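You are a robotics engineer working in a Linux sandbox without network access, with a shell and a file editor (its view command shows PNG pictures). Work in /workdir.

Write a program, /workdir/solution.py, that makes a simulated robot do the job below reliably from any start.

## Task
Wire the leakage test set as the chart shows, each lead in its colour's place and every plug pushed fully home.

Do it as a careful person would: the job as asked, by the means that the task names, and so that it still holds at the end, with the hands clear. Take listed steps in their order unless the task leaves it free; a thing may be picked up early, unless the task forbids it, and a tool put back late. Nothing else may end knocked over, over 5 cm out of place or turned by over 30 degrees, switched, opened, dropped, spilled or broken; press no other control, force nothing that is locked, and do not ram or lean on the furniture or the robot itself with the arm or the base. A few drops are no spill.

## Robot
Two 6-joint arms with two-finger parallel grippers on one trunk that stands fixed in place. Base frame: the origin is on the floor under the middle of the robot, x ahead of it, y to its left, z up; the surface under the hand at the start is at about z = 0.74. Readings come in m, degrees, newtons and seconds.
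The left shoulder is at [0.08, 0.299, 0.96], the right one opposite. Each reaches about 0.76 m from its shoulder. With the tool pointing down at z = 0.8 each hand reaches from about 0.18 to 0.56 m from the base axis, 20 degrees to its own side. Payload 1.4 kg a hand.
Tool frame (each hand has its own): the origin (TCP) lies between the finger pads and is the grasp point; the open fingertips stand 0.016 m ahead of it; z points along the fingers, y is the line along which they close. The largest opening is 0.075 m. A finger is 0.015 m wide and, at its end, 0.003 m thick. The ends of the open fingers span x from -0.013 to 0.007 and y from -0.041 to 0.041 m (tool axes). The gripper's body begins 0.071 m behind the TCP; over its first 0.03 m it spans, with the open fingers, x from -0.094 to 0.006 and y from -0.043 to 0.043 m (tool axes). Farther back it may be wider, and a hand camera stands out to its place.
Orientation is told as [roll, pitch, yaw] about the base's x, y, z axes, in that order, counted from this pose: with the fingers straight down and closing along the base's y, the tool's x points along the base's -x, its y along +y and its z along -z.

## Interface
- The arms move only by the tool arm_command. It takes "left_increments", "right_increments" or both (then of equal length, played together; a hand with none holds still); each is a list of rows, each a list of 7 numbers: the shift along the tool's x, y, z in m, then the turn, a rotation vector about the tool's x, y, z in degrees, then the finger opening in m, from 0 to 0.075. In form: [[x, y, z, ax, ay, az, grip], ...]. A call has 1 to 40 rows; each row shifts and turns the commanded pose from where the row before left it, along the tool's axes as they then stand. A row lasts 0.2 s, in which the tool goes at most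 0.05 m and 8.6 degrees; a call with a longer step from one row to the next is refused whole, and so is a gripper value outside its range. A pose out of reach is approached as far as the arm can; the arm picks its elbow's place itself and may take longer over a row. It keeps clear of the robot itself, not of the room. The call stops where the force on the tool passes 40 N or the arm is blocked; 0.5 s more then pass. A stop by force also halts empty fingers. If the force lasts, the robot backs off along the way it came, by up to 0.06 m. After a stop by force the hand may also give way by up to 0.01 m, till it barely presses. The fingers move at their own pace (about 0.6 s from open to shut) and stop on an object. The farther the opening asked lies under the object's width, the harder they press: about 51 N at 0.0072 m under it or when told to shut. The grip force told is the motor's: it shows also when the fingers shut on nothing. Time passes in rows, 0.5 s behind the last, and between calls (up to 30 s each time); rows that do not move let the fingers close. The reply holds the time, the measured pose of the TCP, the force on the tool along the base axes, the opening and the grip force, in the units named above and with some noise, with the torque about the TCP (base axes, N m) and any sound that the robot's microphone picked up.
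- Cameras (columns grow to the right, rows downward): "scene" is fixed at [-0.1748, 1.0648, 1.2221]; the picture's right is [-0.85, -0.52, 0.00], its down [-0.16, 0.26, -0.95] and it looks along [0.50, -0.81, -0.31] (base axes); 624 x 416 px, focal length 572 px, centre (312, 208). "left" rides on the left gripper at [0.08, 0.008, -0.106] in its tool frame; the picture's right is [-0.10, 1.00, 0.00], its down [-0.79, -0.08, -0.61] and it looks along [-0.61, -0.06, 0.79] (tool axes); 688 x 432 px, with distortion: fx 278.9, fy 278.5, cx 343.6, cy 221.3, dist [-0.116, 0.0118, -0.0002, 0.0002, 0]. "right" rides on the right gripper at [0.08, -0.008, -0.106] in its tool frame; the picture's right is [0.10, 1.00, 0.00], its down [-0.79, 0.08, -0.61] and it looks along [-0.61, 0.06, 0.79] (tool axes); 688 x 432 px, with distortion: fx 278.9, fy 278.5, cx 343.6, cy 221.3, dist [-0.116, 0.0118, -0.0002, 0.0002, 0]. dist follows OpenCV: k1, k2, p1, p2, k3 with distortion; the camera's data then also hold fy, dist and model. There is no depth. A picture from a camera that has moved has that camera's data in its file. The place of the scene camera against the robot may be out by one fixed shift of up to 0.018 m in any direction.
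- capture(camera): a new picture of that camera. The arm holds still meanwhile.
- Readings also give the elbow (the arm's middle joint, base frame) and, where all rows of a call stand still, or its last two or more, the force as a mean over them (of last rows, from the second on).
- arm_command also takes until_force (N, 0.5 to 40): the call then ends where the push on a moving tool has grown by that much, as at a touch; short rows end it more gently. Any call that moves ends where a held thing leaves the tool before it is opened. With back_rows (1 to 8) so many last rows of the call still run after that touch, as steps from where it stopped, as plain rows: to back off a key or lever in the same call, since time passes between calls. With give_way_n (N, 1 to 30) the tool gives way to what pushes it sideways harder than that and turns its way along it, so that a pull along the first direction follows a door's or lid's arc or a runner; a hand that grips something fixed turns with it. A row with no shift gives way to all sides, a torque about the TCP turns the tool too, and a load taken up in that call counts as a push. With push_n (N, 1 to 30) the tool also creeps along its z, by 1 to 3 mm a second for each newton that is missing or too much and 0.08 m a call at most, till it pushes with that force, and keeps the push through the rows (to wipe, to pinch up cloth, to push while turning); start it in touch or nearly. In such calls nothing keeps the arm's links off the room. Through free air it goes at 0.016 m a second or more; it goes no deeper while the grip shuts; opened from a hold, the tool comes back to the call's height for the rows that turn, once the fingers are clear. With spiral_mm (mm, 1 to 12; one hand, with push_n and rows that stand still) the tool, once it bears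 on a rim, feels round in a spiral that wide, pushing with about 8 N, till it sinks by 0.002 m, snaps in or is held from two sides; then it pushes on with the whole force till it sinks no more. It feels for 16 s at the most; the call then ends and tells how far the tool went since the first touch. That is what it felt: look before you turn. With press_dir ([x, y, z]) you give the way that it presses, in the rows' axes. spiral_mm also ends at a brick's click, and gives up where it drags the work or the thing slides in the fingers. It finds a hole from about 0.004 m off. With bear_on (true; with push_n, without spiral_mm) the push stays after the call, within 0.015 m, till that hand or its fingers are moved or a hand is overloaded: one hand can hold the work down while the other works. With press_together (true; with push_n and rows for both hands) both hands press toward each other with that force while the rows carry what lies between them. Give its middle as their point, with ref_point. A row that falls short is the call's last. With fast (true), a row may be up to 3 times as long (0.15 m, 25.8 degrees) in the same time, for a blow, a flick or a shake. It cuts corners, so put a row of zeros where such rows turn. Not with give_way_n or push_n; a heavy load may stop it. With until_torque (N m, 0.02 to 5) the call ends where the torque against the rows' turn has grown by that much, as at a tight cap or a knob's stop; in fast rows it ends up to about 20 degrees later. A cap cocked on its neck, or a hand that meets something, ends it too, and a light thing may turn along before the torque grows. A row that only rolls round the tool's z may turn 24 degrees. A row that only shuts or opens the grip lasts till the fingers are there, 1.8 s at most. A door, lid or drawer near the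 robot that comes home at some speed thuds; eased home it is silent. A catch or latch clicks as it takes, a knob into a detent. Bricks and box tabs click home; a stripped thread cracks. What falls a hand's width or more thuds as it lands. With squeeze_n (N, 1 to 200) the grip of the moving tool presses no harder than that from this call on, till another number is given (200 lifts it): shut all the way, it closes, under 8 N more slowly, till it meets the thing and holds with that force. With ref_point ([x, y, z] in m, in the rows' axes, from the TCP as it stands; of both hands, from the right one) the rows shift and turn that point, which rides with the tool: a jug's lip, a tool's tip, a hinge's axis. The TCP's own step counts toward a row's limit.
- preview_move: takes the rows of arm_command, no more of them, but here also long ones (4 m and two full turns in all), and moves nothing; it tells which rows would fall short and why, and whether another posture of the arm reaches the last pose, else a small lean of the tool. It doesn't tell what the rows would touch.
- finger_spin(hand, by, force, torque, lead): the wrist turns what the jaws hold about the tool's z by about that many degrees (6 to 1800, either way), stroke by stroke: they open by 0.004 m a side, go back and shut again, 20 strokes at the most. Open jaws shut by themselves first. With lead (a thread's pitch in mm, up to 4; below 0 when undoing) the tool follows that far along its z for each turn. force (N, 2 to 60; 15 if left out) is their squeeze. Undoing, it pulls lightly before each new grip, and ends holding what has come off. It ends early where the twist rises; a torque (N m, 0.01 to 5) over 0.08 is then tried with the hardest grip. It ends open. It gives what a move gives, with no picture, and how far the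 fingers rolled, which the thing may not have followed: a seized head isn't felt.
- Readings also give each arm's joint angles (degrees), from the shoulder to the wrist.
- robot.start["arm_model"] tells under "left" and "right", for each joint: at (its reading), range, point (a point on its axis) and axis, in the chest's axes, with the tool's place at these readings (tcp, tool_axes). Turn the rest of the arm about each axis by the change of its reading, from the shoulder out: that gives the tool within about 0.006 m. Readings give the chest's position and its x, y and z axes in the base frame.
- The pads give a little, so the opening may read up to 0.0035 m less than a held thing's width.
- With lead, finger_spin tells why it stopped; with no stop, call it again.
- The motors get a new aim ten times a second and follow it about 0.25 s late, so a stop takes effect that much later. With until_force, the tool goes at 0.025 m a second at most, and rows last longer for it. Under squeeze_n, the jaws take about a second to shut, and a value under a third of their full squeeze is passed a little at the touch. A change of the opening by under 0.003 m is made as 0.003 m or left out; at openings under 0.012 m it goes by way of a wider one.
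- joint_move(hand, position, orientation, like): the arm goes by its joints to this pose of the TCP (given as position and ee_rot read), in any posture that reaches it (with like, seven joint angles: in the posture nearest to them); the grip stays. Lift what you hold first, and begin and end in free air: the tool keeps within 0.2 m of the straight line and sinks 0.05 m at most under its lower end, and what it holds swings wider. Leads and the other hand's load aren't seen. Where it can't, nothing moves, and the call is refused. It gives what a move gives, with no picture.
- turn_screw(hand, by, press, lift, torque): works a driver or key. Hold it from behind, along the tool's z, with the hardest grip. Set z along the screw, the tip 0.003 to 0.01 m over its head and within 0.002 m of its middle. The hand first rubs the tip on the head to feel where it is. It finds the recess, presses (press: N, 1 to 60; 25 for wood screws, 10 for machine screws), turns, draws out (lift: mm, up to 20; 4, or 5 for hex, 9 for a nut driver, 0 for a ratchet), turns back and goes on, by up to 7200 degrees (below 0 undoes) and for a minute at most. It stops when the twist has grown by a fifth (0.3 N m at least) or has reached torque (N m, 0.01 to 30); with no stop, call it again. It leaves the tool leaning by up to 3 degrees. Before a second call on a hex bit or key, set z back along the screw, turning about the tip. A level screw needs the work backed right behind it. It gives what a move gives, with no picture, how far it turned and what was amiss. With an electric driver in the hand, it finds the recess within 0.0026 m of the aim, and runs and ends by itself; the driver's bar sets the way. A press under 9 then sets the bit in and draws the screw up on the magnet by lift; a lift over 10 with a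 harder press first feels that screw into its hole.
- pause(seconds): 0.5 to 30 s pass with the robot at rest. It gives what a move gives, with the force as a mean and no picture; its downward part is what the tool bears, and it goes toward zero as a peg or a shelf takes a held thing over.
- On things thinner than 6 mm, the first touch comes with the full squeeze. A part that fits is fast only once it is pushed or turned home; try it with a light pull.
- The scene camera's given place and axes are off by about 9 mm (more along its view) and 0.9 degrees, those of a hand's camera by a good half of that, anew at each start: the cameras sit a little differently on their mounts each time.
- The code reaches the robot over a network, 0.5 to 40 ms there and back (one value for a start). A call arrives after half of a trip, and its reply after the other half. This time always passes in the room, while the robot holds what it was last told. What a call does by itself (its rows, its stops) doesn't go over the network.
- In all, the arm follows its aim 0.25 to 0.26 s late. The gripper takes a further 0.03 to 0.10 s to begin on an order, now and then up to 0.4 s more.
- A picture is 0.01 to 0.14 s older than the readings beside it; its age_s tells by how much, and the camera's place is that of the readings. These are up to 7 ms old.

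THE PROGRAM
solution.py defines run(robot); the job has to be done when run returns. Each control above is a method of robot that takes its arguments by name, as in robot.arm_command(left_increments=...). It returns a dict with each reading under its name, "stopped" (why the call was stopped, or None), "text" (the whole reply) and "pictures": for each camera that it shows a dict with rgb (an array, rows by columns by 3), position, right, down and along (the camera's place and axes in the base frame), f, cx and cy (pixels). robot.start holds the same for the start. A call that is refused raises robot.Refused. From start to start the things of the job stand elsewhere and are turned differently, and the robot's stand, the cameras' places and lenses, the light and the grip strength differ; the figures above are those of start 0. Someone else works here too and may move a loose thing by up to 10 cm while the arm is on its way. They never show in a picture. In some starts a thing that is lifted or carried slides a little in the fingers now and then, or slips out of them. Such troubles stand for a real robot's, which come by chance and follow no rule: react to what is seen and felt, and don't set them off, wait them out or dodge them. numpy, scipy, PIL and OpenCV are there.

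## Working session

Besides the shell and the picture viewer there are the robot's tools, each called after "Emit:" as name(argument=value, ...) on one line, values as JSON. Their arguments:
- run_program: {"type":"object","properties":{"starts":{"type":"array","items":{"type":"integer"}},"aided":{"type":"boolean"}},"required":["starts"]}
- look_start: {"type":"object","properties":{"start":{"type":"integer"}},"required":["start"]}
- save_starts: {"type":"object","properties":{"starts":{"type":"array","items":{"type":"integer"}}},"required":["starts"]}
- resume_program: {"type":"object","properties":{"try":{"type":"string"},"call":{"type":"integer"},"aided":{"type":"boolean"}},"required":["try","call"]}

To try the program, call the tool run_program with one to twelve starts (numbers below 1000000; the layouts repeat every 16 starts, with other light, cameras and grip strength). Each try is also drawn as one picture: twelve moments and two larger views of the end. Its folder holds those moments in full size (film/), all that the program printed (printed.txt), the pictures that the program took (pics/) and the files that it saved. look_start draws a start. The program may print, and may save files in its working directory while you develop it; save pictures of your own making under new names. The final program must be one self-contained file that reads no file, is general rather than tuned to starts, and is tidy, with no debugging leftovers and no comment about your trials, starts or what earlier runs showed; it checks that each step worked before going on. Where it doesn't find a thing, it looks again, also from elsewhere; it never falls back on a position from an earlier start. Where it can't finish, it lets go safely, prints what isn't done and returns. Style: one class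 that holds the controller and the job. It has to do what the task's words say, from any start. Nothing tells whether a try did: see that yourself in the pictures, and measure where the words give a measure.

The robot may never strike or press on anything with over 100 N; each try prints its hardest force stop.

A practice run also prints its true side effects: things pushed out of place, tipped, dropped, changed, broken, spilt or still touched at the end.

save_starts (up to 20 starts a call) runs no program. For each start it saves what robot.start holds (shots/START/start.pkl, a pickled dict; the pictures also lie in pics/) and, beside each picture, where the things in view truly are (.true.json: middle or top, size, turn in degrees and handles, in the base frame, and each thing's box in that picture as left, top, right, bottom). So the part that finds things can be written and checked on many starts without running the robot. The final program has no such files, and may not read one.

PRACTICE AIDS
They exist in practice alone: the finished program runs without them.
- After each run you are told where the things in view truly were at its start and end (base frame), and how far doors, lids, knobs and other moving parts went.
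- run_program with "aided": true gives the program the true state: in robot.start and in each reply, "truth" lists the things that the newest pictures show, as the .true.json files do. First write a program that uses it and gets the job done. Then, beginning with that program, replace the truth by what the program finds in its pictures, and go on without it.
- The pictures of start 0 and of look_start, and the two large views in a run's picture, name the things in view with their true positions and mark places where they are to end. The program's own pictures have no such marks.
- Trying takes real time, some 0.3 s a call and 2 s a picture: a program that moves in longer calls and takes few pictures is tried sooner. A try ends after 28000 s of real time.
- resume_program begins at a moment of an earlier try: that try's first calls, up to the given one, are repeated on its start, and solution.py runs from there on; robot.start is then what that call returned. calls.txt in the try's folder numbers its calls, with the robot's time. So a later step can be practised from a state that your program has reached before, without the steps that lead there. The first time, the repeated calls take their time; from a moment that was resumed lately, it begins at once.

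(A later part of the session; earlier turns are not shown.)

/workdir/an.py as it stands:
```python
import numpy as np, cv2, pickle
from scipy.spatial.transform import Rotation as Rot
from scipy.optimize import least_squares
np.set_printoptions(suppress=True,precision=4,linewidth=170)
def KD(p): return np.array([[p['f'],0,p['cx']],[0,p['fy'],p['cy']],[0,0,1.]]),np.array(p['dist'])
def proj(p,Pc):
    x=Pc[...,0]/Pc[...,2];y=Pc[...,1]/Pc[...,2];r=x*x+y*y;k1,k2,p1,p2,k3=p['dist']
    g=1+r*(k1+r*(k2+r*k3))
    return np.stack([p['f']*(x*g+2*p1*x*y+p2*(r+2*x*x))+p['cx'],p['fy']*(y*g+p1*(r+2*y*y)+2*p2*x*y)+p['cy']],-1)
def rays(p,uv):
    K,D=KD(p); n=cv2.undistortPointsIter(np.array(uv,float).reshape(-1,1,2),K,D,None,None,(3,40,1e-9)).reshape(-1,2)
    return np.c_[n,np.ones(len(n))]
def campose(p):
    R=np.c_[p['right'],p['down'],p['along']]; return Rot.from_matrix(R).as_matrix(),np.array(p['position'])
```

```bash
cd /workdir; cat >> an.py <<'EOF'
SY=np.array([.205,.165,.105,.065,.010,-.030,-.070,-.125,-.165,-.205]); SZ=.037
def samp(img,uv):
    sh=uv.shape[:-1]; m=uv.reshape(-1,2).astype(np.float32); n=len(m); pad=(-n)%1024
    m=np.r_[m,np.zeros((pad,2),np.float32)].reshape(-1,1024,2)
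    o=cv2.remap(img,m,None,cv2.INTER_LINEAR,borderMode=cv2.BORDER_REPLICATE)
    return o.reshape(n+pad,-1)[:n].reshape(sh+img.shape[2:])
def blobs(rgb):
    g=np.log(rgb.astype(np.float32).mean(2)+8); out=[]
    H,W=g.shape; best=np.zeros_like(g); rad=np.zeros_like(g)
    for r in (4,5,6.3,8,10,12.5,15.5,19):
      for asp in (.7,1.):
        s=cv2.GaussianBlur(g,(0,0),r*.2)
        sh=lambda dx,dy:cv2.warpAffine(s,np.float32([[1,0,dx],[0,1,dy]]),(W,H),borderMode=cv2.BORDER_REPLICATE)
        v=[sh(1.4*r*np.cos(a),1.4*r*asp*np.sin(a))-sh(.6*r*np.cos(a),.6*r*asp*np.sin(a)) for a in np.arange(8)*np.pi/4]
        v=.5*np.min(v,0)+.5*np.mean(v,0)-.5*np.std(v,0)
        m=v>best; best[m]=v[m]; rad[m]=r
    pk=(best==cv2.dilate(best,np.ones((9,9))))&(best>.2)
    y,x=np.nonzero(pk); o=np.argsort(-best[y,x])[:40]
    return np.c_[x[o],y[o]].astype(float),rad[y,x][o],best[y,x][o]
def findrow(p):
    uv,rad,sc=blobs(p['rgb']); R,t=campose(p); d=rays(p,uv)@R.T
    best=(0,None)
    for a in range(len(uv)):
      for b in range(len(uv)):
        if a==b or d[a,2]>-.05 or d[b,2]>-.05: continue
        A=d[a]/-d[a,2];B=d[b]/-d[b,2];v=A-B;n=np.linalg.norm(v)
        if v[1]<.8*n: continue
        for i in range(9):
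          for j in range(i+1,10):
            h=(SY[i]-SY[j])/n
            if abs(t[2]-h-.777)>.05: continue
            P=t+A*h+np.outer(SY-SY[i],v/n); Pc=(P-t)@R
            if Pc[:,2].min()<.03: continue
            u=proj(p,Pc); D=np.linalg.norm(u[:,None]-uv[None],axis=2); k=D.argmin(1); e=D.min(1)/(.004*p['f']/Pc[:,2])
            s=np.sum(np.clip(1-e**2,0,1)*np.minimum(sc[k],.5)*2)
            if s>best[0]: best=(s,np.nonzero(e<1)[0],uv[k[e<1]],t+A*h-SY[i]*v/n,v/n)
    return best
EOF
cat > a2.py <<'EOF'
from an import *
import sys
outs=[];res={}
for st in (1,6,13):
  L=pickle.load(open(f'runs/003_start{st}/log.pkl','rb'))
  for k,e in enumerate(L):
    p=e['pic']; b=findrow(p)
    if b[0]<2.5: continue
    R,t=campose(p); ey=b[4]; ex=np.cross(ey,[0,0,1]); G=np.c_[ex,ey,[0,0,1]]; o=b[3]-[0,0,SZ]
    R=G.T@R; t=G.T@(t-o)
    res[st,k]=(R,t,b[0],b[1],b[2]); print(st,k,e['cam'],round(b[0],1),b[1],o.round(3),np.degrees(np.arctan2(ex[1],ex[0])).round(1))
    if k in(7,8,20):
      Y,Z=np.meshgrid(np.arange(.27,-.27,-.0004),np.arange(.085,-.01,-.0004))
      im=samp(p['rgb'],proj(p,(np.stack([0*Y,Y,Z],-1)-t)@R)); outs.append((255*(im/255.)**.7).astype(np.uint8)[:,:,::-1])
pickle.dump(res,open('init.pkl','wb'))
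cv2.imwrite('v/m.png',np.vstack(outs[:6]))
EOF
time python3 a2.py | awk 'NR%3==1'
```

```text
1 0 left 7.4 [0 1 2 3 4 6 7 8 9] [0.524 0.122 0.719] 0.3
1 3 left 4.5 [2 3 4 8 9] [0.518 0.121 0.74 ] 2.2
1 6 left 4.0 [2 4 5 8] [0.471 0.174 0.756] 2.6
1 9 left 4.9 [2 3 4 7 8 9] [0.54  0.125 0.729] 1.3
1 12 right 8.6 [0 1 2 3 4 6 7 8 9] [0.543 0.126 0.737] 0.3
1 15 right 5.4 [0 1 2 6 7 8] [0.537 0.127 0.742] -0.2
1 18 right 4.7 [0 1 2 6 7] [0.539 0.128 0.742] -0.1
1 21 right 7.8 [0 1 2 3 6 7 8 9] [0.547 0.126 0.74 ] 0.8
1 24 right 2.7 [2 5 7 9] [0.799 0.423 0.774] -26.4
6 1 left 5.4 [1 5 6 7 8 9] [0.512 0.018 0.764] 9.1
6 4 left 3.6 [0 1 3 8] [0.559 0.028 0.739] 9.8
6 7 left 6.7 [1 2 3 4 5 6 7 9] [ 0.571 -0.057  0.751] 13.3
6 10 left 2.9 [2 4 5] [0.492 0.081 0.761] 15.1
6 13 right 9.6 [0 1 2 3 4 5 6 7 8 9] [0.537 0.025 0.745] -0.1
6 16 right 3.8 [1 2 6 8 9] [0.542 0.025 0.737] 1.1
6 19 right 4.8 [5 6 7 8 9] [0.536 0.171 0.737] 2.2
6 22 right 3.9 [1 2 4 5 9] [ 0.364 -0.346  0.745] 6.0
13 1 left 5.3 [4 5 6 7 8 9] [0.476 0.017 0.764] 4.3
13 4 left 3.9 [0 2 3 6] [0.427 0.028 0.79 ] 4.5
13 7 left 6.0 [1 4 5 6 7 8 9] [0.46  0.055 0.762] 6.4
13 10 left 3.9 [2 3 4 5] [0.492 0.026 0.751] 7.5
13 13 right 5.8 [0 1 2 3 4 5] [0.482 0.033 0.752] -0.2
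13 16 right 4.1 [0 1 2 6 8 9] [0.476 0.028 0.759] -1.3
13 19 right 4.6 [5 6 7 8 9] [0.477 0.153 0.755] -2.3
13 22 right 3.9 [4 5 6 7] [0.486 0.034 0.747] -3.9
13 25 right 3.4 [2 5 7 9] [0.777 0.364 0.778] -34.8
real	0m35.887s
user	0m42.460s
sys	0m5.569s
```

View /workdir/v/m.png

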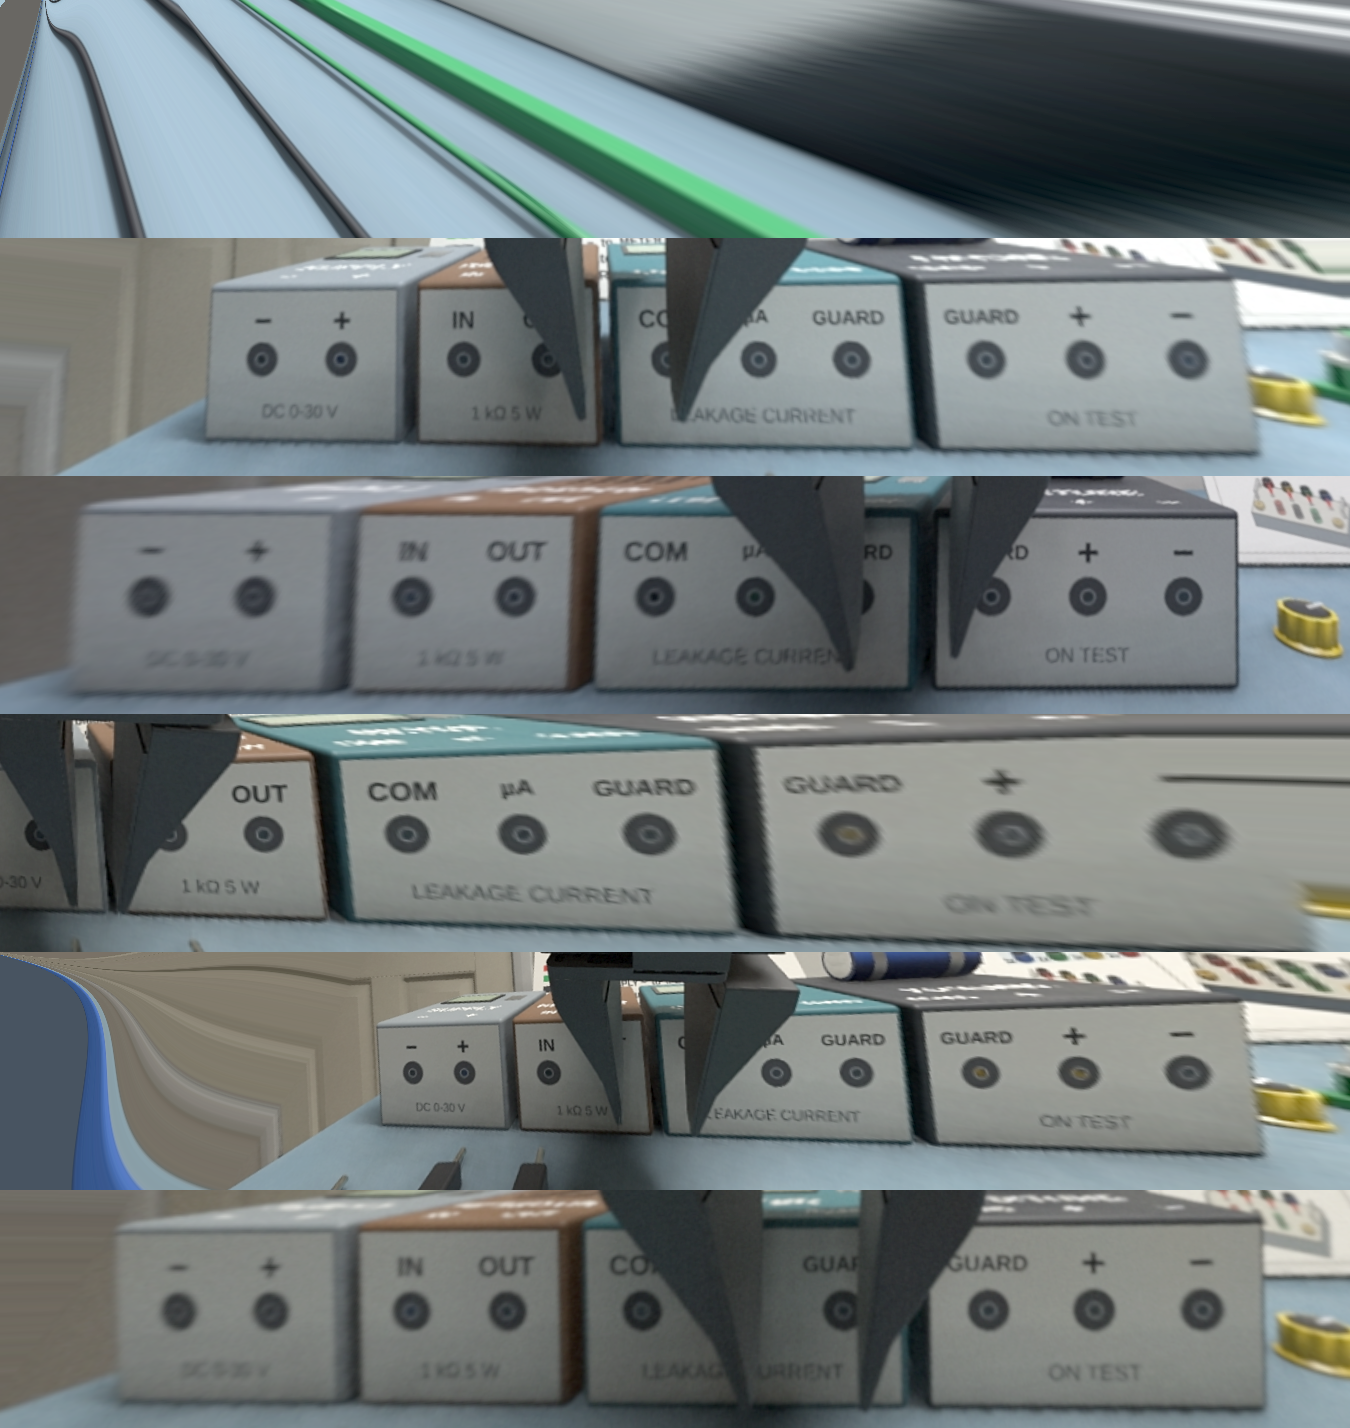

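```bash
cd /workdir; cat >> an.py <<'EOF'
import itertools
def findrow(p):
    uv,rad,sc=blobs(p['rgb']); R,t=campose(p); d=rays(p,uv); d/=np.linalg.norm(d,axis=1)[:,None]; d=d@R.T
    w=np.minimum(sc,.5)*2; lines={}
    for a,b in itertools.combinations(range(len(d)),2):
        n=np.cross(d[a],d[b]); n/=np.linalg.norm(n)
        if abs(n[1])>.5: continue
        m=tuple(np.nonzero(abs(d@n)*p['f']<2.0)[0])
        if len(m)>=4: lines[m]=w[list(m)].sum()
    best=(0,None)
    tri=np.array(list(itertools.combinations(range(10),3)))
    for m in sorted(lines,key=lines.get)[::-1][:4]:
        m=np.array(m); m=m[np.argsort(-d[m,1])]
        for a,b,c in itertools.combinations(m,3):
            al,be=np.linalg.lstsq(np.c_[d[a],d[c]],d[b],rcond=None)[0]
            s=(SY[tri[:,0]]-SY[tri[:,1]])/(SY[tri[:,0]]-SY[tri[:,2]])
            A=np.outer(al/(1-s),d[a]);B=np.outer(be/s,d[c]);v=A-B;n=np.linalg.norm(v,axis=1)
            A*=((SY[tri[:,0]]-SY[tri[:,2]])/n)[:,None]; v/=n[:,None]
            P=A[:,None]+(SY[None]-SY[tri[:,:1]])[...,None]*v[:,None]
            ok=(v[:,1]>.9)&(abs(v[:,2])<.17)&(abs(P[:,:,2].mean(1)+t[2]-.777)<.07)
            for Pk,vk in zip(P[ok],v[ok]):
                e=np.linalg.norm(np.cross(Pk[:,None],d[m][None]),axis=2)/.003; k=m[e.argmin(1)]; e=e.min(1)
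                s_=np.sum(np.clip(1-e**2,0,1)*w[k])
                if s_>best[0]: best=(s_,np.nonzero(e<1)[0],uv[k[e<1]],t+Pk.mean(0)-SY.mean()*vk,vk)
    return best
def edge_off(img,uv,n,reach,pol=None):
    s=np.arange(-reach-1,reach+1.01,.5); t=n[:,::-1]*[1,-1]
    pr=samp(img,uv[:,None,None]+s[None,:,None,None]*n[:,None,None]+np.array([-1,0,1.])[None,None,:,None]*t[:,None,None]).mean(2)
    g=pr[:,2:]-pr[:,:-2]; s=s[1:-1]
    m=np.linalg.norm(g,axis=2)/1.732
    if pol is not None: m=m*np.where(g.sum(2)*pol[:,None]<0,.35,1)
    pk=(m[:,1:-1]>=m[:,:-2])&(m[:,1:-1]>m[:,2:])
    k=(pk*m[:,1:-1]*np.exp(-.5*(s[1:-1]/reach)**2)).argmax(1)+1; i=np.arange(len(uv))
    a,b,c=m[i,k-1],m[i,k],m[i,k+1]
    off=s[k]+.25*np.clip((a-c)/np.minimum(a-2*b+c,-1e-6),-1,1)
    return off,b*pk[i,k-1]/(pr[i,k+1].mean(1)+12)
PAN=np.array([[.185,.049],[.085,.044],[-.030,.064],[-.165,.064]]); ZB,ZT=.002,.070; RD=.0072
def row_model(SY=SY,PAN=PAN,SZ=SZ,ZB=ZB,ZT=ZT,RD=RD):
    P=[];N=[];tag=[]
    a=np.arange(16)*np.pi/8
    for i,y in enumerate(SY):
        n=np.c_[0*a,np.cos(a),np.sin(a)]; P.append([0,y,SZ]+RD*n); N.append(-n); tag+=[i]*16
    for i,(y,w) in enumerate(PAN):
        u=np.linspace(-.9,.9,20); v=np.linspace(.1,.9,12)
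        for j,(z,sg) in enumerate(((ZT,1),(ZB,-1))):
            P.append(np.c_[0*u,y+w*u,z+0*u]); N.append(np.tile([0,0,sg],(20,1))); tag+=[10+i*4+j]*20
        for j,sg in enumerate((1,-1)):
            P.append(np.c_[0*v,y+sg*w+0*v,ZB+(ZT-ZB)*v]); N.append(np.tile([0,sg,0],(12,1))); tag+=[12+i*4+j]*12
    return np.vstack(P),np.vstack(N).astype(float),np.array(tag)
def img_normals(p,R,t,P,N):
    T=np.cross([1,0,0],N); Pc=(P-t)@R
    uv=proj(p,Pc); tt=proj(p,(P+1e-4*T-t)@R)-uv; nn=proj(p,(P+1e-4*N-t)@R)-uv
    n=tt[:,::-1]*[1,-1]/np.linalg.norm(tt,axis=1)[:,None]; n*=np.sign((n*nn).sum(1))[:,None]
    ok=(Pc[:,2]>.03)&(np.hypot(Pc[:,0],Pc[:,1])<1.9*Pc[:,2])&(uv>5).all(1)&(uv<[683,427]).all(1)
    return uv,n,ok
def upd(R,t,x): return Rot.from_rotvec(x[:3]).as_matrix()@R,t+x[3:6]
def fit_row(p,R,t,model,reaches=(6,4,3,2,2)):
    img=cv2.GaussianBlur(p['rgb'].astype(np.float32),(0,0),.6); P,N,tag=model
    for reach in reaches:
        uv,n,ok=img_normals(p,R,t,P,N)
        off,st=edge_off(img,uv,n,reach,-np.ones(len(uv))); ok&=st>.04
        q=(uv+off[:,None]*n)[ok]; nn=n[ok]
        f=lambda x:np.r_[((proj(p,(P[ok]-t-x[3:6])@(Rot.from_rotvec(x[:3]).as_matrix()@R))-q)*nn).sum(1),x[:3]*3,x[3:6]*20]
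        s=least_squares(f,np.zeros(6),loss='cauchy',f_scale=reach/5,x_scale=[1,1,1,.2,.2,.2]); R,t=upd(R,t,s.x)
    return R,t,ok,q,nn,s.fun[:-6]
EOF
cat > a2.py <<'EOF'
from an import *
res={};M=row_model()
for st in (1,6,13):
  L=pickle.load(open(f'runs/003_start{st}/log.pkl','rb'))
  for k,e in enumerate(L[:24]):
    p=e['pic']; b=findrow(p)
    if b[0]<3: print(st,k,'none');continue
    R,t=campose(p); ey=b[4]; ex=np.cross(ey,[0,0,1]); ex/=np.linalg.norm(ex); G=np.c_[ex,ey,np.cross(ex,ey)]; o=b[3]-SZ*G[:,2]
    R=G.T@R; t=G.T@(t-o); best=None
    for a in (-6,-3,0,3,6):
        Q=Rot.from_euler('y',a,degrees=True).as_matrix(); c=np.array([0,0,SZ])
        r=fit_row(p,Q@R,Q@(t-c)+c,M,(3,2,2)); sc=(abs(r[5])<.5).sum()
        if best is None or sc>best[0]: best=(sc,r)
    r=best[1]; Rr,tr=campose(p); E=r[0]@Rr.T
    res[st,k]=r[:2]; print(st,k,e['cam'],round(b[0],1),best[0],r[2].sum(),np.degrees(Rot.from_matrix(E).as_rotvec()).round(1),((tr-r[1])*1000).round(1))
pickle.dump(res,open('init.pkl','wb'))
EOF
time python3 a2.py
```

```text
1 0 left 8.8 295 405 [ 1.5 -2.2  1. ] [534.6 137.1 730.7]
1 1 left 9.8 203 328 [ 0.6 -3.4  2.3] [544.7 136.4 734.6]
1 2 left 6.9 233 320 [ 3.  -2.5  0.4] [539.  132.9 734.9]
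1 3 left 5.0 199 270 [ 2.5 -2.2  0. ] [536.1 129.5 736. ]
1 4 left 5.8 255 355 [ 2.5 -3.2  1.5] [545.8 130.9 733.4]
1 5 left 9.9 231 376 [ 1.3 -3.4  0.9] [544.6 135.4 739.1]
1 6 left 4.9 188 289 [ 1.9 -4.6  1.4] [547.6 131.9 742.1]
1 7 left 6.7 187 295 [ 2.4 -5.1  1.6] [549.8 130.4 742.6]
1 8 left 7.9 220 364 [ 1.8 -5.2  1.3] [549.1 132.6 742.6]
1 9 left 7.8 221 317 [ 1.2 -4.8  1. ] [548.4 132.8 742.4]
1 10 left 3.6 28 59 [-6.9 -2.7 -0.2] [394.6 130.3 787.4]
1 11 left 6.0 163 227 [ 1.3 -5.9  1.8] [548.8 133.3 741.7]
1 12 right 8.3 297 410 [ 0.1  0.9 -0.4] [539.3 124.1 730.6]
1 13 right 9.4 269 405 [ 0.5 -0.5 -1. ] [548.2 123.  741.7]
1 14 right 6.6 244 335 [-0.5  0.5 -0.4] [537.9 124.  733.7]
1 15 right 5.7 237 322 [-0.5  0.7 -0.2] [536.9 125.  734.2]
1 16 right 5.5 256 378 [-0.4  0.9 -0.6] [541.  126.7 734.5]
1 17 right 8.6 259 378 [-0.1 -1.1 -0.8] [549.3 117.8 742.2]
1 18 right 3.9 23 41 [ 8.3  2.  20.5] [352.6 138.1 818.5]
1 19 right 6.3 261 381 [-0.5 -0.3 -0.7] [549.8 121.2 738.9]
1 20 right 8.5 245 361 [-0.6 -1.9 -1.2] [552.8 123.  744.2]
1 21 right 7.8 237 352 [-0.3 -2.1 -1.2] [551.5 121.2 743.9]
1 22 right 3.8 22 55 [-6.4  1.3 19.3] [415.8  32.7 779. ]
1 23 none
6 0 left 8.4 266 385 [ 3.9  0.1 -4.7] [538.3  24.7 728.2]
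6 1 left 9.8 230 376 [ 5.8 -0.9 -2.6] [547.5  22.3 738.3]
6 2 left 6.8 222 322 [ 2.9  0.2 -5.2] [538.5  23.9 728. ]
6 3 left 4.8 181 258 [ 2.7  0.3 -5.4] [538.   22.7 728.5]
6 4 left 3.3 61 172 [-6.1  2.  -9.1] [340.3 -16.3 833.7]
6 5 left 8.6 254 388 [ 4.5  0.2 -4.3] [549.4  27.8 739.2]
6 6 left 4.9 195 281 [ 4.4 -1.8 -4.1] [549.4  23.  740.2]
6 7 left 7.9 227 336 [ 4.6 -1.4 -3.8] [550.3  22.3 738.7]
6 8 left 7.9 230 345 [ 4.6 -1.9 -4. ] [550.6  23.6 740.3]
6 9 left 6.9 210 289 [ 4.6 -1.8 -4.4] [549.6  21.9 741.1]
6 10 none
6 11 none
6 12 right 8.7 278 364 [1.2 3.3 0.5] [521.8  33.3 730.6]
6 13 right 9.4 277 404 [0.9 1.4 0.9] [531.5  34.  738.1]
6 14 right 6.7 237 301 [ 1.4  2.3 -0.2] [523.3  31.8 736.6]
6 15 right 5.7 188 267 [1.9 2.8 0.3] [518.5  35.  737.1]
6 16 right 4.0 227 330 [1.3 1.3 0.8] [529.5  28.4 739.3]
6 17 right 7.3 239 342 [0.7 1.2 0. ] [535.1  32.5 742.1]
6 18 right 3.7 66 195 [ -7.4 -13.8  -9. ] [ 616.  -374.6  920.5]
6 19 right 5.9 192 290 [ 1.2 -0.7  0.5] [535.4  33.5 744.5]
6 20 right 7.9 218 340 [ 1.  -0.7  0.4] [536.8  32.1 745.8]
6 21 right 6.9 193 300 [ 0.9 -0.8  0.7] [537.4  33.6 748.2]
6 22 right 7.7 71 119 [ -6.9  -4.3 -12.8] [ 313.9 -139.6  825.4]
6 23 right 5.9 146 231 [ 0.8 -1.1  0. ] [538.4  28.9 750.1]
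13 0 left 9.7 276 402 [ 2.7  2.  -1.4] [480.4  28.3 739.5]
13 1 left 5.8 165 254 [ 3.5 -3.9 -0.9] [505.   24.  765.9]
13 2 left 7.5 240 347 [ 1.4  1.9 -1.5] [482.1  27.2 738.3]
13 3 left 5.3 217 330 [ 1.7  1.9 -1.2] [482.8  28.8 738.6]
13 4 left 4.9 197 294 [ 2.2  0.7 -1.1] [491.4  28.2 741. ]
13 5 left 6.8 218 325 [ 2.7  0.3 -1.4] [487.1  22.3 748.7]
13 6 left 3.9 116 229 [  0.2 -14.7  -9. ] [ 512.2 -116.2  817.1]
13 7 left 7.9 210 320 [ 1.9  0.1 -1.2] [491.   25.5 745.1]
13 8 left 5.9 209 342 [ 2.3  0.1 -1.5] [489.   23.  745.9]
13 9 left 7.8 213 288 [ 2.7  0.2 -1.6] [486.2  21.6 747.2]
13 10 left 3.2 24 50 [ -3.7 -12.5 -18.3] [ 555.3 -119.9  761.9]
13 11 left 3.9 92 120 [ 2.5 -0.4 -1.4] [485.9 157.7 744.9]
13 12 right 9.5 269 409 [-1.3  0.8 -0.7] [483.3  25.6 743.3]
13 13 right 5.9 171 268 [-1.  -0.2 -1. ] [489.1  25.6 746.3]
13 14 right 6.8 244 371 [-1.8  0.6 -1. ] [486.5  23.9 743.2]
13 15 right 5.8 221 350 [-1.6  1.  -0.8] [483.3  23.9 744.4]
13 16 right 5.6 214 307 [-1.2  1.4 -0.8] [487.   27.6 740.8]
13 17 right 7.3 220 351 [-1.2 -1.2 -0.5] [486.9  27.8 751.4]
13 18 right 4.8 163 255 [-1.5 -0.9 -1.1] [489.1  25.4 749.8]
13 19 right 5.7 190 293 [-1.3  0.5 -1.6] [488.   22.2 744.1]
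13 20 right 7.5 214 337 [-1.3 -0.8 -1. ] [489.2  24.9 749.1]
13 21 right 7.9 208 338 [-1.5 -1.5 -0.9] [489.8  25.1 752. ]
13 22 right 8.4 81 119 [-4.2  7.7 -8.2] [ 235.2 -181.7  825. ]
13 23 right 5.8 151 240 [-2.  -2.4 -1.6] [495.7  26.8 753.6]
real	0m38.646s
user	0m44.502s
sys	0m5.222s
```

```bash
cd /workdir; cat >> an.py <<'EOF'
JI=[0,1,3,4,5,6]
def axes(am,q,chest=np.array([0,0,.96])):
    R=np.eye(3);t=np.zeros(3);A=[];Pn=[]
    for j in JI:
        a=R@np.array(am['axis'][j]);pt=R@np.array(am['point'][j])+t;A.append(a);Pn.append(pt+chest)
        Q=Rot.from_rotvec(a*np.radians(q[j]-am['at'][j])).as_matrix();R=Q@R;t=Q@(t-pt)+pt
    return np.array(A),np.array(Pn),R@am['tcp']+t+chest
def basis(am,q,R,t):
    """6xK: twist (rotation, camera shift) per unit parameter"""
    A,Pn,tcp=axes(am,q); J=np.r_[A.T,np.cross(A,t-Pn).T]
    hand=.6*Pn[5]+.4*tcp; ms=[(Pn[2],1.5),(Pn[3],1.0),(hand,1.0)]
    tau=np.array([sum(m*np.cross(c-Pn[j],[0,0,-9.81])@A[j] for c,m in ms[(0,0,1,2,2,2)[j]:]) for j in range(6)])
    mount=np.zeros((6,6));mount[:3,:3]=R;mount[3:,3:]=R
    return J,tau,mount
EOF
cat > a3.py <<'EOF'
from an import *
import sys
res=pickle.load(open(sys.argv[1],'rb'))
for st in (1,6,13):
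  L=pickle.load(open(f'runs/003_start{st}/log.pkl','rb')); am=pickle.load(open(f'shots/{st}/start.pkl','rb'))['arm_model']
  for h in('left','right'):
    D=[]
    for k,e in enumerate(L[:24]):
        if e['cam']!=h or (st,k) not in res: continue
        R,t=campose(e['pic']); Rb,tb=res[st,k]
        if len(D) and np.linalg.norm(t-tb-D[0][5])>.03: continue
        D.append((k,R,t,Rb,tb,t-tb,basis(am[h],e['read'][h+'_joint angles'],R,t)))
    sig=np.r_[[np.radians(2)]*6,[.005]*2,.01,[np.radians(.5)]*3,[.004]*3]
    def pred(x,R,t,b):
        J,tau,mount=b; tw=J@(x[:6]+np.r_[0,x[6:9],0,0]*tau)+mount@x[9:15]
        G=Rot.from_euler('z',x[18]).as_matrix()
        return G.T@Rot.from_rotvec(tw[:3]).as_matrix()@R,G.T@(t+tw[3:]-x[15:18])
    def f(x):
        r=[]
        for k,R,t,Rb,tb,_,b in D:
            Rp,tp=pred(x,R,t,b); r+=[Rot.from_matrix(Rb@Rp.T).as_rotvec()/np.radians(.3),(tb-tp)/.0015]
        return np.r_[np.concatenate(r),x[:15]/sig,(x[17]-.74)/.005,x[18]/.02]
    s=least_squares(f,np.r_[np.zeros(15),D[0][5],0],loss='soft_l1',x_scale='jac')
    print(st,h,'dq',np.degrees(s.x[:6]).round(1),'sag deg/Nm',np.degrees(s.x[6:9]).round(2),'mnt',np.degrees(s.x[9:12]).round(1),(s.x[12:15]*1e3).round(1),'row',s.x[15:18].round(4),np.degrees(s.x[18]).round(1))
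    r=s.fun[:6*len(D)].reshape(-1,6)*np.r_[[.3]*3,[1.5]*3]
    print('   rms',np.sqrt((r**2).mean(0)).round(2),'max',abs(r).max(0).round(2))
    for k,e in enumerate(L[:24]):
        if e['cam']==h:
            R,t=campose(e['pic']); res['p',st,k]=pred(s.x,R,t,basis(am[h],e['read'][h+'_joint angles'],R,t))
pickle.dump(res,open('pred.pkl','wb'))
EOF
python3 a3.py init.pkl
cat > a4.py <<'EOF'
from an import *
from scipy.sparse import lil_matrix
res=pickle.load(open('pred.pkl','rb')); out={}
for st in (1,6,13):
  L=pickle.load(open(f'runs/003_start{st}/log.pkl','rb'))
  g=np.r_[SY,PAN.ravel(),SZ,ZB,ZT,RD,np.zeros(8),0]; g0=g.copy()
  def model(g):
    P,N,tag=row_model(g[:10],g[10:18].reshape(4,2),*g[18:22])
    box=np.where(tag<10,np.array([0,0,1,1,2,2,2,3,3,3]+[0]*16)[tag],(tag-10)//4)
    P[:,0]+=g[22:26][box]+g[26:30][box]*(P[:,1]-PAN[box,0])+g[30]*(tag<10)
    return P,N,tag
  poses={k:res['p',st,k] for k in range(24)}
  for it in range(3):
    M=model(g); F={k:fit_row(L[k]['pic'],*poses[k],M,(4,3,2,2) if it==0 else (2,)) for k in poses}
    def f(x):
        g=x[:31];P=model(g)[0];r=[]
        for k,(R,t,ok,q,nn,_) in F.items():
            y=x[31+7*k:38+7*k]; R2,t2=upd(R,t,y); r.append(((proj(L[k]['pic'],(P[ok]-t2)@R2)-q)*nn).sum(1)+y[6])
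        return np.r_[np.concatenate(r),(g-g0)*100,(g[[0,9,18,22,25]]-g0[[0,9,18,22,25]])*1e5]
    ns=[F[k][2].sum() for k in F]; S=lil_matrix((sum(ns)+36,31+7*24),dtype=int); S[:,:31]=1; o=0
    for k,n in enumerate(ns): S[o:o+n,31+7*k:38+7*k]=1; o+=n
    s=least_squares(f,np.r_[g,np.zeros(7*24)],loss='cauchy',f_scale=.25,jac_sparsity=S,x_scale='jac',max_nfev=15)
    g=s.x[:31]; poses={k:upd(*F[k][:2],s.x[31+7*k:37+7*k]) for k in F}
  print(st,'SY',(g[:10]*1e3).round(1),'\nPAN',(g[10:18]*1e3).round(1),'z',(g[18:22]*1e3).round(1),'dx',(g[22:26]*1e3).round(1),'yaw',np.degrees(g[26:30]).round(1),'disc x',(g[30]*1e3).round(2),'med',np.median(abs(s.fun)).round(3),'bias',s.x[37::7].round(2))
  for k in poses: out[st,k]=poses[k]
pickle.dump(out,open('ba.pkl','wb'))
EOF
time python3 a4.py; python3 a3.py ba.pkl
```

```text
1 left dq [ 0.   4.2 -1.  -4.7  2.5 -0. ] sag deg/Nm [-0.13  0.15 -1.6 ] mnt [-0.4  0.7  0.4] [ 0.1 14.2 -8.3] row [0.5599 0.1283 0.735 ] -0.2
   rms [0.18 0.95 0.24 1.95 2.29 4.51] max [0.39 1.73 0.49 5.05 5.13 8.81]
1 right dq [ 1.   0.4 -1.  -0.7  0.9  1.5] sag deg/Nm [ 0.09  0.03 -0.2 ] mnt [ 0.3 -0.2 -0. ] [ -0.3   4.3 -14.8] row [0.5328 0.1305 0.7407] -0.1
   rms [0.25 1.21 0.28 3.72 2.35 2.8 ] max [0.41 2.1  0.46 6.1  3.57 7.31]
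6 left dq [ 0.1  2.6 -0.7 -0.   1.9 -4.8] sag deg/Nm [-0.03 -0.03 -0.81] mnt [-0.6  0.1  0.5] [ -3.5   5.4 -17.9] row [0.5378 0.03   0.7369] 0.1
   rms [0.12 0.9  0.15 1.83 1.73 3.05] max [0.25 1.33 0.38 4.41 4.17 5.46]
6 right dq [ 0.5  3.1 -1.  -1.  -1.7  0.2] sag deg/Nm [ 0.01 -0.11 -0.59] mnt [0. 0. 0.] [ 1.1 11.6 -2.4] row [0.5371 0.0435 0.7388] 0.3
   rms [0.32 1.52 0.24 3.68 3.27 4.22] max [0.8  2.62 0.57 7.41 7.53 9.24]
13 left dq [-0.5  0.9  0.6 -0.2  1.1 -1.9] sag deg/Nm [ 0.01  0.24 -1.56] mnt [-0.4 -0.6 -0.2] [-0.6  5.6 -3.7] row [0.4841 0.0351 0.7387] -0.1
   rms [0.25 0.62 0.23 1.33 1.16 3.18] max [0.47 1.37 0.39 2.89 1.77 5.74]
13 right dq [ 0.6  1.7 -1.5  1.2  1.9  1.5] sag deg/Nm [ 0.02 -0.02 -0.03] mnt [0.  0.4 0.3] [ 3.   1.8 -1.2] row [0.4887 0.0326 0.7428] -0.1
   rms [0.19 1.07 0.24 1.94 1.33 3.3 ] max [0.33 2.78 0.45 4.38 3.17 8.98]
1 SY [ 205.   166.   105.8   65.7   10.5  -29.5  -69.6 -125.5 -165.2 -205. ] 
PAN [ 184.7   48.6   84.2   43.2  -29.5   62.5 -165.9   62.9] z [37.7  1.6 69.9  7.8] dx [-0.   0.1  0.   0. ] yaw [-0.   0.   0.1 -0. ] disc x -0.1 med 0.132 bias [-0.01 -0.03  0.01 -0.02 -0.02 -0.06 -0.06 -0.07 -0.12 -0.11 -0.02 -0.    0.   -0.02 -0.04 -0.02 -0.03 -0.04 -0.07  0.01 -0.11 -0.06  0.16 -0.07]
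6 SY [ 205.   166.2  106.    65.7   10.5  -29.5  -69.7 -125.7 -165.6 -205. ] 
PAN [ 184.6   48.9   84.7   42.7  -29.6   62.6 -165.2   63.4] z [37.7  1.6 69.9  7.8] dx [-0.   0.1  0.1 -0. ] yaw [-0.1 -0.1  0.   0.1] disc x -0.17 med 0.158 bias [-0.07 -0.06 -0.06 -0.07 -0.08 -0.07 -0.08 -0.12 -0.08 -0.12 -0.13 -0.15  0.06 -0.02  0.02  0.01 -0.04  0.07 -0.    0.07  0.01  0.22 -0.02  0.07]
13 SY [ 205.   165.9  105.8   65.5   10.3  -29.7  -69.8 -125.8 -165.7 -205. ] 
PAN [ 184.6   48.9   84.5   42.8  -29.7   62.4 -164.6   63.6] z [37.7  1.5 69.8  7.9] dx [-0.   0.1 -0.   0. ] yaw [-0.  -0.1  0.   0.2] disc x -0.23 med 0.124 bias [ 0.    0.   -0.01  0.02 -0.02 -0.03 -0.03 -0.02 -0.01 -0.05 -0.09 -0.08 -0.01 -0.02 -0.01 -0.03 -0.04 -0.04 -0.04 -0.04 -0.04 -0.06 -0.11 -0.07]
1 left dq [ 0.3  2.2 -1.6 -3.3  2.5  0.4] sag deg/Nm [-0.02  0.34 -1.27] mnt [-0.6  0.6  0.3] [ 1.  10.1 -8.4] row [0.551  0.1302 0.7343] 0.1
   rms [0.16 1.27 0.19 4.51 1.77 4.  ] max [ 0.31  2.98  0.41 10.64  4.75  7.9 ]
1 right dq [ 0.5  1.9 -1.6 -0.2  0.6  1.1] sag deg/Nm [ 0.01 -0.05 -0.4 ] mnt [ 0.4 -0.2 -0.2] [  4.6   3.9 -12.6] row [0.5381 0.1344 0.7384] 0.0
   rms [0.35 1.4  0.22 3.36 1.47 4.08] max [1.04 3.34 0.43 7.21 2.95 9.19]
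6 left dq [ 0.2  3.  -0.8 -0.5  2.5 -4.8] sag deg/Nm [-0.06  0.04 -0.6 ] mnt [-0.2 -0.   0.1] [ -0.    5.4 -13.5] row [0.5423 0.0338 0.7337] 0.2
   rms [0.12 0.79 0.12 1.59 1.23 3.62] max [0.26 1.45 0.24 4.48 3.59 8.22]
6 right dq [-0.2  3.8  0.1 -1.9 -1.8 -0.9] sag deg/Nm [-0.05 -0.18 -1.83] mnt [-0.   0.2  0.1] [-1.3 13.7 -5.8] row [0.5388 0.039  0.7377] 0.9
   rms [0.39 1.42 0.22 4.28 2.09 5.81] max [ 1.05  2.4   0.47  9.7   3.95 11.26]
13 left dq [-0.2  0.7  0.9 -0.   0.6 -1.6] sag deg/Nm [-0.    0.19 -0.53] mnt [-0.1 -0.2  0. ] [-2.6  0.7 -1.2] row [0.4795 0.0317 0.7356] -0.1
   rms [0.39 0.65 0.55 1.85 3.68 3.16] max [ 1.23  1.32  1.78  5.78 12.63  6.06]
13 right dq [0.3 1.  0.  0.2 1.7 1.1] sag deg/Nm [ 0.01  0.01 -0.26] mnt [0.2 0.3 0.2] [ 2.   2.3 -0.9] row [0.487  0.0279 0.7411] -0.0
   rms [0.17 0.57 0.2  0.9  1.12 2.35] max [0.42 1.07 0.5  2.32 3.   4.83]
real	0m16.145s
user	0m16.230s
sys	0m0.112s
```

```bash
cd /workdir; cat > a4.py <<'EOF'
from an import *
res=pickle.load(open('pred.pkl','rb')); out={}; ims=[]
for st in (1,6,13):
  L=pickle.load(open(f'runs/003_start{st}/log.pkl','rb'))
  g=np.r_[SY,PAN.ravel(),SZ,.003,.068,.0075]; g0=g.copy(); NG=len(g)
  model=lambda g:row_model(g[:10],g[10:18].reshape(4,2),*g[18:22])
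  poses={k:res['p',st,k] for k in range(24)}
  for it in range(8):
    M=model(g); F={k:fit_row(L[k]['pic'],*poses[k],M,(4,3,2) if it<4 else (2,)) for k in poses}
    H=np.eye(NG)*1e4; b=-(g-g0)*1e4
    for i in (0,9,18): H[i,i]+=1e12; b[i]-=1e12*(g[i]-g0[i])
    dP=[(model(g+1e-5*np.eye(NG)[i])[0]) for i in range(NG)]; allr=[]
    for k,(R,t,ok,q,nn,_) in F.items():
        r=lambda P,y:((proj(L[k]['pic'],(P[ok]-t-y[3:6])@upd(R,t,y)[0])-q)*nn).sum(1)
        r0=r(M[0],np.zeros(6)); w=1/(1+(r0/.3)**2)**2
        Jg=np.array([(r(P,np.zeros(6))-r0)/1e-5 for P in dP]).T; Jp=np.array([(r(M[0],1e-5*e)-r0)/1e-5 for e in np.eye(6)]).T
        A=np.linalg.solve(Jp.T*w@Jp+np.eye(6),Jp.T*w@Jg); Js=Jg-Jp@A
        H+=Js.T*w@Js; b-=Js.T*w@r0; allr.append(r0)
    g=g+np.linalg.solve(H,b); poses={k:F[k][:2] for k in F}
  print(st,'SY',(g[:10]*1e3).round(1),'\nPAN',(g[10:18]*1e3).round(1),'z',(g[18:22]*1e3).round(2),np.median(abs(np.concatenate(allr))))
  for k in poses: out[st,k]=poses[k]
  for k in (8,20):
      R,t=poses[k];p=L[k]['pic']
      Y,Z=np.meshgrid(np.arange(.24,-.24,-.00035),np.arange(.078,-.006,-.00035))
      im=samp(p['rgb'],proj(p,(np.stack([0*Y,Y,Z],-1)-t)@R)); im=(255*(im/255.)**.7).astype(np.uint8)[:,:,::-1].copy()
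      for P in M[0]: cv2.circle(im,(int((.24-P[1])/.00035+.5),int((.078-P[2])/.00035+.5)),1,(0,0,255),-1)
      ims.append(im)
pickle.dump(out,open('ba.pkl','wb')); cv2.imwrite('v/m.png',np.vstack(ims[:3]))
EOF
time python3 a4.py; python3 a3.py ba.pkl
```

```text
1 SY [ 205.   164.8  104.6   64.5    9.6  -30.2  -70.1 -125.8 -165.3 -205. ] 
PAN [ 183.4   48.5   83.4   43.   -31.3   63.4 -165.1   63.5] z [37.    2.08 68.62  7.74] 0.13060507956105466
6 SY [ 205.   165.   104.9   65.    10.1  -29.7  -69.7 -125.5 -165.2 -205. ] 
PAN [ 183.6   48.5   84.5   43.3  -30.    64.1 -165.1   63.7] z [37.    2.42 68.5   7.74] 0.1741161134823761
13 SY [ 205.   165.1  105.3   65.3   10.4  -29.4  -69.4 -125.3 -165.1 -205. ] 
PAN [ 183.5   48.3   84.6   43.2  -30.4   63.3 -164.4   64. ] z [37.    1.87 68.7   7.84] 0.12984934574241008
1 left dq [-0.   2.8 -1.5 -5.5  3.2 -0.1] sag deg/Nm [-0.08  0.44 -1.66] mnt [-1.1  0.4  0.1] [ 3.6  8.6 -9.4] row [0.5593 0.1351 0.7405] -0.1
   rms [0.34 1.49 0.19 1.2  2.33 6.2 ] max [ 0.76  3.03  0.26  2.92  4.45 11.26]
1 right dq [ 1.1  0.4 -0.5 -1.6  1.9  1.6] sag deg/Nm [ 0.08  0.02 -0.05] mnt [ 0.1 -0.   0.1] [ -0.7   1.1 -11.5] row [0.5407 0.131  0.7435] -0.3
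   rms [0.23 2.38 0.23 5.23 1.43 5.68] max [ 0.47  5.45  0.39 16.05  2.93 12.09]
6 left dq [ 0.2  1.9 -1.3 -1.9  3.5 -5. ] sag deg/Nm [-0.    0.25 -0.38] mnt [-1.  -0.1  0.1] [  0.8   3.8 -13.2] row [0.5494 0.0356 0.7446] 0.3
   rms [0.41 1.99 0.25 1.34 1.76 7.21] max [ 0.81  3.74  0.48  2.14  4.09 14.94]
6 right dq [ 0.1  2.1 -0.2 -3.  -0.2 -0.4] sag deg/Nm [ 0.05  0.02 -0.46] mnt [-0.6  0.4  0.5] [-4.8  5.7 -1.7] row [0.543  0.0337 0.7406] 0.2
   rms [0.27 2.27 0.32 2.28 2.4  6.85] max [ 0.66  3.97  0.52  5.74  5.75 14.76]
13 left dq [-0.1  0.2 -0.3  0.1  1.6 -1.6] sag deg/Nm [ 0.09  0.18 -0.03] mnt [-0.6 -0.7 -0.2] [-1.4  2.2 -2.2] row [0.4869 0.0304 0.7472] 0.1
   rms [0.3  1.67 0.36 0.94 1.21 6.4 ] max [ 0.66  2.68  0.86  1.61  2.43 12.11]
13 right dq [ 0.2  0.9 -0.2 -0.3  2.4  1.1] sag deg/Nm [ 0.05 -0.   -0.12] mnt [-0.3  0.4  0.3] [ 2.1  1.4 -0.8] row [0.4921 0.0278 0.7484] -0.1
   rms [0.31 1.88 0.21 0.88 0.93 6.46] max [ 0.6   3.28  0.39  1.64  1.75 10.53]
real	0m9.252s
user	0m9.051s
sys	0m0.404s
```

View /workdir/v/m.png

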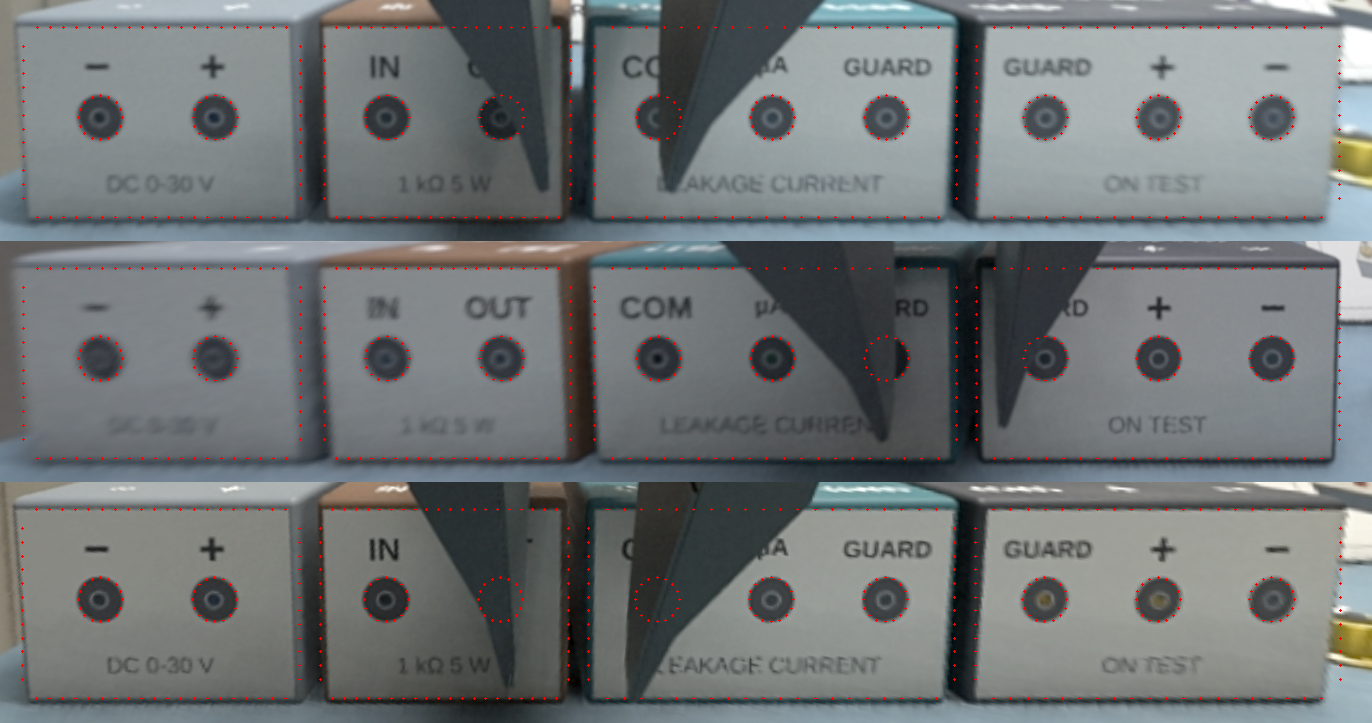

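```bash
cd /workdir; python3 - <<'EOF'
s=open('a4.py').read()
s=s.replace("SZ,.003,.068,.0075]","SZ,.004,.0668,.0075]")
s=s.replace("  for it in range(8):","""  g[10:18]=[.185,.048,.085,.043,-.030,.063,-.165,.063]
  for k in poses:
    best=None; R,t=poses[k]
    for a in (-6,-4,-2,0,2,4,6):
        Q=Rot.from_euler('y',a,degrees=True).as_matrix(); c=np.array([0,0,SZ])
        r=fit_row(L[k]['pic'],Q@R,Q@(t-c)+c,model(g),(3,2,2)); tg=model(g)[2][r[2]]; sc=((abs(r[5])<.5)*np.where((tg>=10)&((tg-10)%4>=2),3,1)).sum()
        if best is None or sc>best[0]: best=(sc,r)
    poses[k]=best[1][:2]
  for it in range(8):""")
open('a4.py','w').write(s)
EOF
time python3 a4.py; python3 a3.py ba.pkl
```

```text
1 SY [ 205.   164.8  104.6   64.5    9.5  -30.3  -70.2 -125.8 -165.4 -205. ] 
PAN [ 184.2   47.7   83.6   42.6  -30.3   62.4 -165.7   62.5] z [37.    2.74 68.27  7.65] 0.13876710177491214
6 SY [ 205.   165.   104.8   64.9    9.9  -29.8  -69.7 -125.4 -165.2 -205. ] 
PAN [ 184.2   47.8   84.2   42.7  -30.    62.5 -165.3   62.5] z [37.    3.27 67.96  7.6 ] 0.19292016320600272
13 SY [ 205.   165.   105.2   65.2   10.3  -29.6  -69.5 -125.3 -165.1 -205. ] 
PAN [ 184.8   47.    84.2   42.5  -29.6   62.3 -164.9   62.1] z [37.    2.82 68.2   7.73] 0.15681182103248645
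1 left dq [ 0.1  2.3 -1.2 -5.2  4.3  0.2] sag deg/Nm [-0.06  0.4  -1.06] mnt [-1.7 -0.3 -0.5] [ 5.7  3.8 -7.6] row [0.5606 0.1387 0.7418] 0.1
   rms [0.52 2.83 0.47 4.5  1.96 9.13] max [ 1.55  5.38  1.44 14.8   3.71 20.2 ]
1 right dq [ 0.6 -1.6  0.2 -1.4  2.2  0.9] sag deg/Nm [ 0.1   0.08 -0.23] mnt [-0.  -0.   0.1] [ -1.3   2.6 -13.8] row [0.5445 0.1247 0.759 ] -0.2
   rms [0.24 3.5  0.29 4.97 1.23 9.75] max [ 0.47  8.31  0.64 13.27  2.61 22.99]
6 left dq [-0.4  2.2 -1.5 -1.1  3.  -5.8] sag deg/Nm [-0.08  0.17 -1.56] mnt [-1.5  0.2  0.4] [ -0.1   2.  -15.6] row [0.5535 0.0375 0.7539] 0.3
   rms [0.74 3.23 0.32 3.69 2.67 9.84] max [ 1.73  5.76  0.57 10.28  4.96 22.48]
6 right dq [ 0.8 -4.   1.  -1.1 -1.5  0.9] sag deg/Nm [0.22 0.22 2.79] mnt [ 0.3 -0.1 -0. ] [-0.3 -0.8 10.7] row [0.5311 0.0378 0.7429] -0.2
   rms [ 0.84  0.89  1.04 10.56  4.86  0.55] max [ 1.65  1.36  2.07 20.91  9.56  0.78]
13 left dq [-0.5 -0.3  2.   0.7  0.8 -2.5] sag deg/Nm [-0.16  0.14 -0.79] mnt [-1.2 -0.  -0. ] [ 4.   1.1 -7.4] row [0.4794 0.0439 0.7578] -0.1
   rms [0.68 2.97 0.45 3.18 2.84 8.85] max [ 1.78  5.23  1.01  6.05  6.96 17.16]
13 right dq [ 0.2 -0.6  0.5  0.5  1.9  0.7] sag deg/Nm [ 0.05 -0.07 -0.02] mnt [-0.5 -0.1 -0.1] [ 3.   0.1 -3.2] row [0.4897 0.0262 0.757 ] 0.0
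   rms [ 0.26  3.46  0.25  3.96  1.28 10.61] max [ 0.66  6.49  0.44  9.5   2.46 22.61]
real	0m24.048s
user	0m23.593s
sys	0m0.660s
```

```bash
cd /workdir; sed -i 's/SZ,.004,.0668,.0075\]/SZ,-.0005,.0703,.008]/' a4.py; time python3 a4.py; python3 a3.py ba.pkl
```

```text
1 SY [ 205.   164.8  104.7   64.6    9.6  -30.2  -70.1 -125.8 -165.4 -205. ] 
PAN [ 183.8   48.    83.5   42.7  -30.2   62.4 -164.7   61.8] z [37.    0.98 69.37  7.77] 0.17668864432980255
6 SY [ 205.   165.1  105.3   65.3   10.3  -29.6  -69.6 -125.3 -165.1 -205. ] 
PAN [ 184.2   47.8   84.4   42.7  -29.7   62.5 -164.6   62.2] z [37.    0.1  70.02  7.87] 0.2613284537797971
13 SY [ 205.   165.1  105.3   65.3   10.4  -29.4  -69.4 -125.2 -165.  -205. ] 
PAN [ 184.9   46.8   84.1   42.4  -29.5   62.2 -164.6   61.9] z [37.    1.25 69.01  7.88] 0.1344269328378545
1 left dq [ 0.2  1.   0.9 -3.5  2.7  0.5] sag deg/Nm [ 0.02  0.05 -0.6 ] mnt [-0.1  0.4  0.1] [ 4.4  8.2 -7.4] row [0.5444 0.1373 0.7316] 0.1
   rms [0.14 0.69 0.11 2.03 0.69 5.07] max [ 0.28  1.41  0.19  4.94  1.44 12.23]
1 right dq [ 0.1  0.2  1.  -0.4  0.6  0.7] sag deg/Nm [ 0.01 -0.05 -0.29] mnt [0.6 0.2 0.3] [ -2.8   3.9 -12.7] row [0.5324 0.1212 0.7392] 0.1
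   rms [0.55 1.52 0.31 5.7  2.15 3.03] max [ 1.59  4.5   0.62 17.25  6.24  7.08]
6 left dq [ 0.9  0.7  0.7  1.4  1.6 -3.9] sag deg/Nm [-0.01 -0.05  0.25] mnt [ 0.5 -0.1  0.1] [ -1.8   3.2 -10.1] row [0.5214 0.0314 0.7289] 0.2
   rms [0.32 0.52 0.26 3.34 2.11 2.77] max [0.64 1.02 0.35 5.67 4.15 6.05]
6 right dq [-0.3 -0.1  1.8  0.3 -3.  -0.4] sag deg/Nm [ 0.05 -0.1  -0.02] mnt [0.6 0.  0.1] [-4.1 12.8 -2.5] row [0.5222 0.027  0.7388] 0.4
   rms [0.43 0.49 0.22 3.29 1.26 3.18] max [0.78 0.97 0.37 7.41 2.67 7.67]
13 left dq [-0.4  1.1  0.1  0.8  0.2 -2. ] sag deg/Nm [-0.01  0.09 -0.4 ] mnt [-0.3 -0.1  0.2] [-4.1  3.9 -2.5] row [0.4824 0.0285 0.7423] 0.0
   rms [0.36 0.48 0.49 0.81 1.68 3.54] max [0.95 0.89 1.44 1.47 4.17 9.4 ]
13 right dq [ 0.3  1.2 -0.8  0.9  1.2  1.3] sag deg/Nm [ 0.05 -0.02  0.15] mnt [0.  0.1 0. ] [ 3.4 -0.6 -0. ] row [0.4846 0.0297 0.74  ] -0.2
   rms [0.14 2.04 0.37 2.41 1.36 4.41] max [ 0.35  6.55  1.17  7.46  3.95 12.05]
real	0m27.199s
user	0m26.749s
sys	0m0.611s
```

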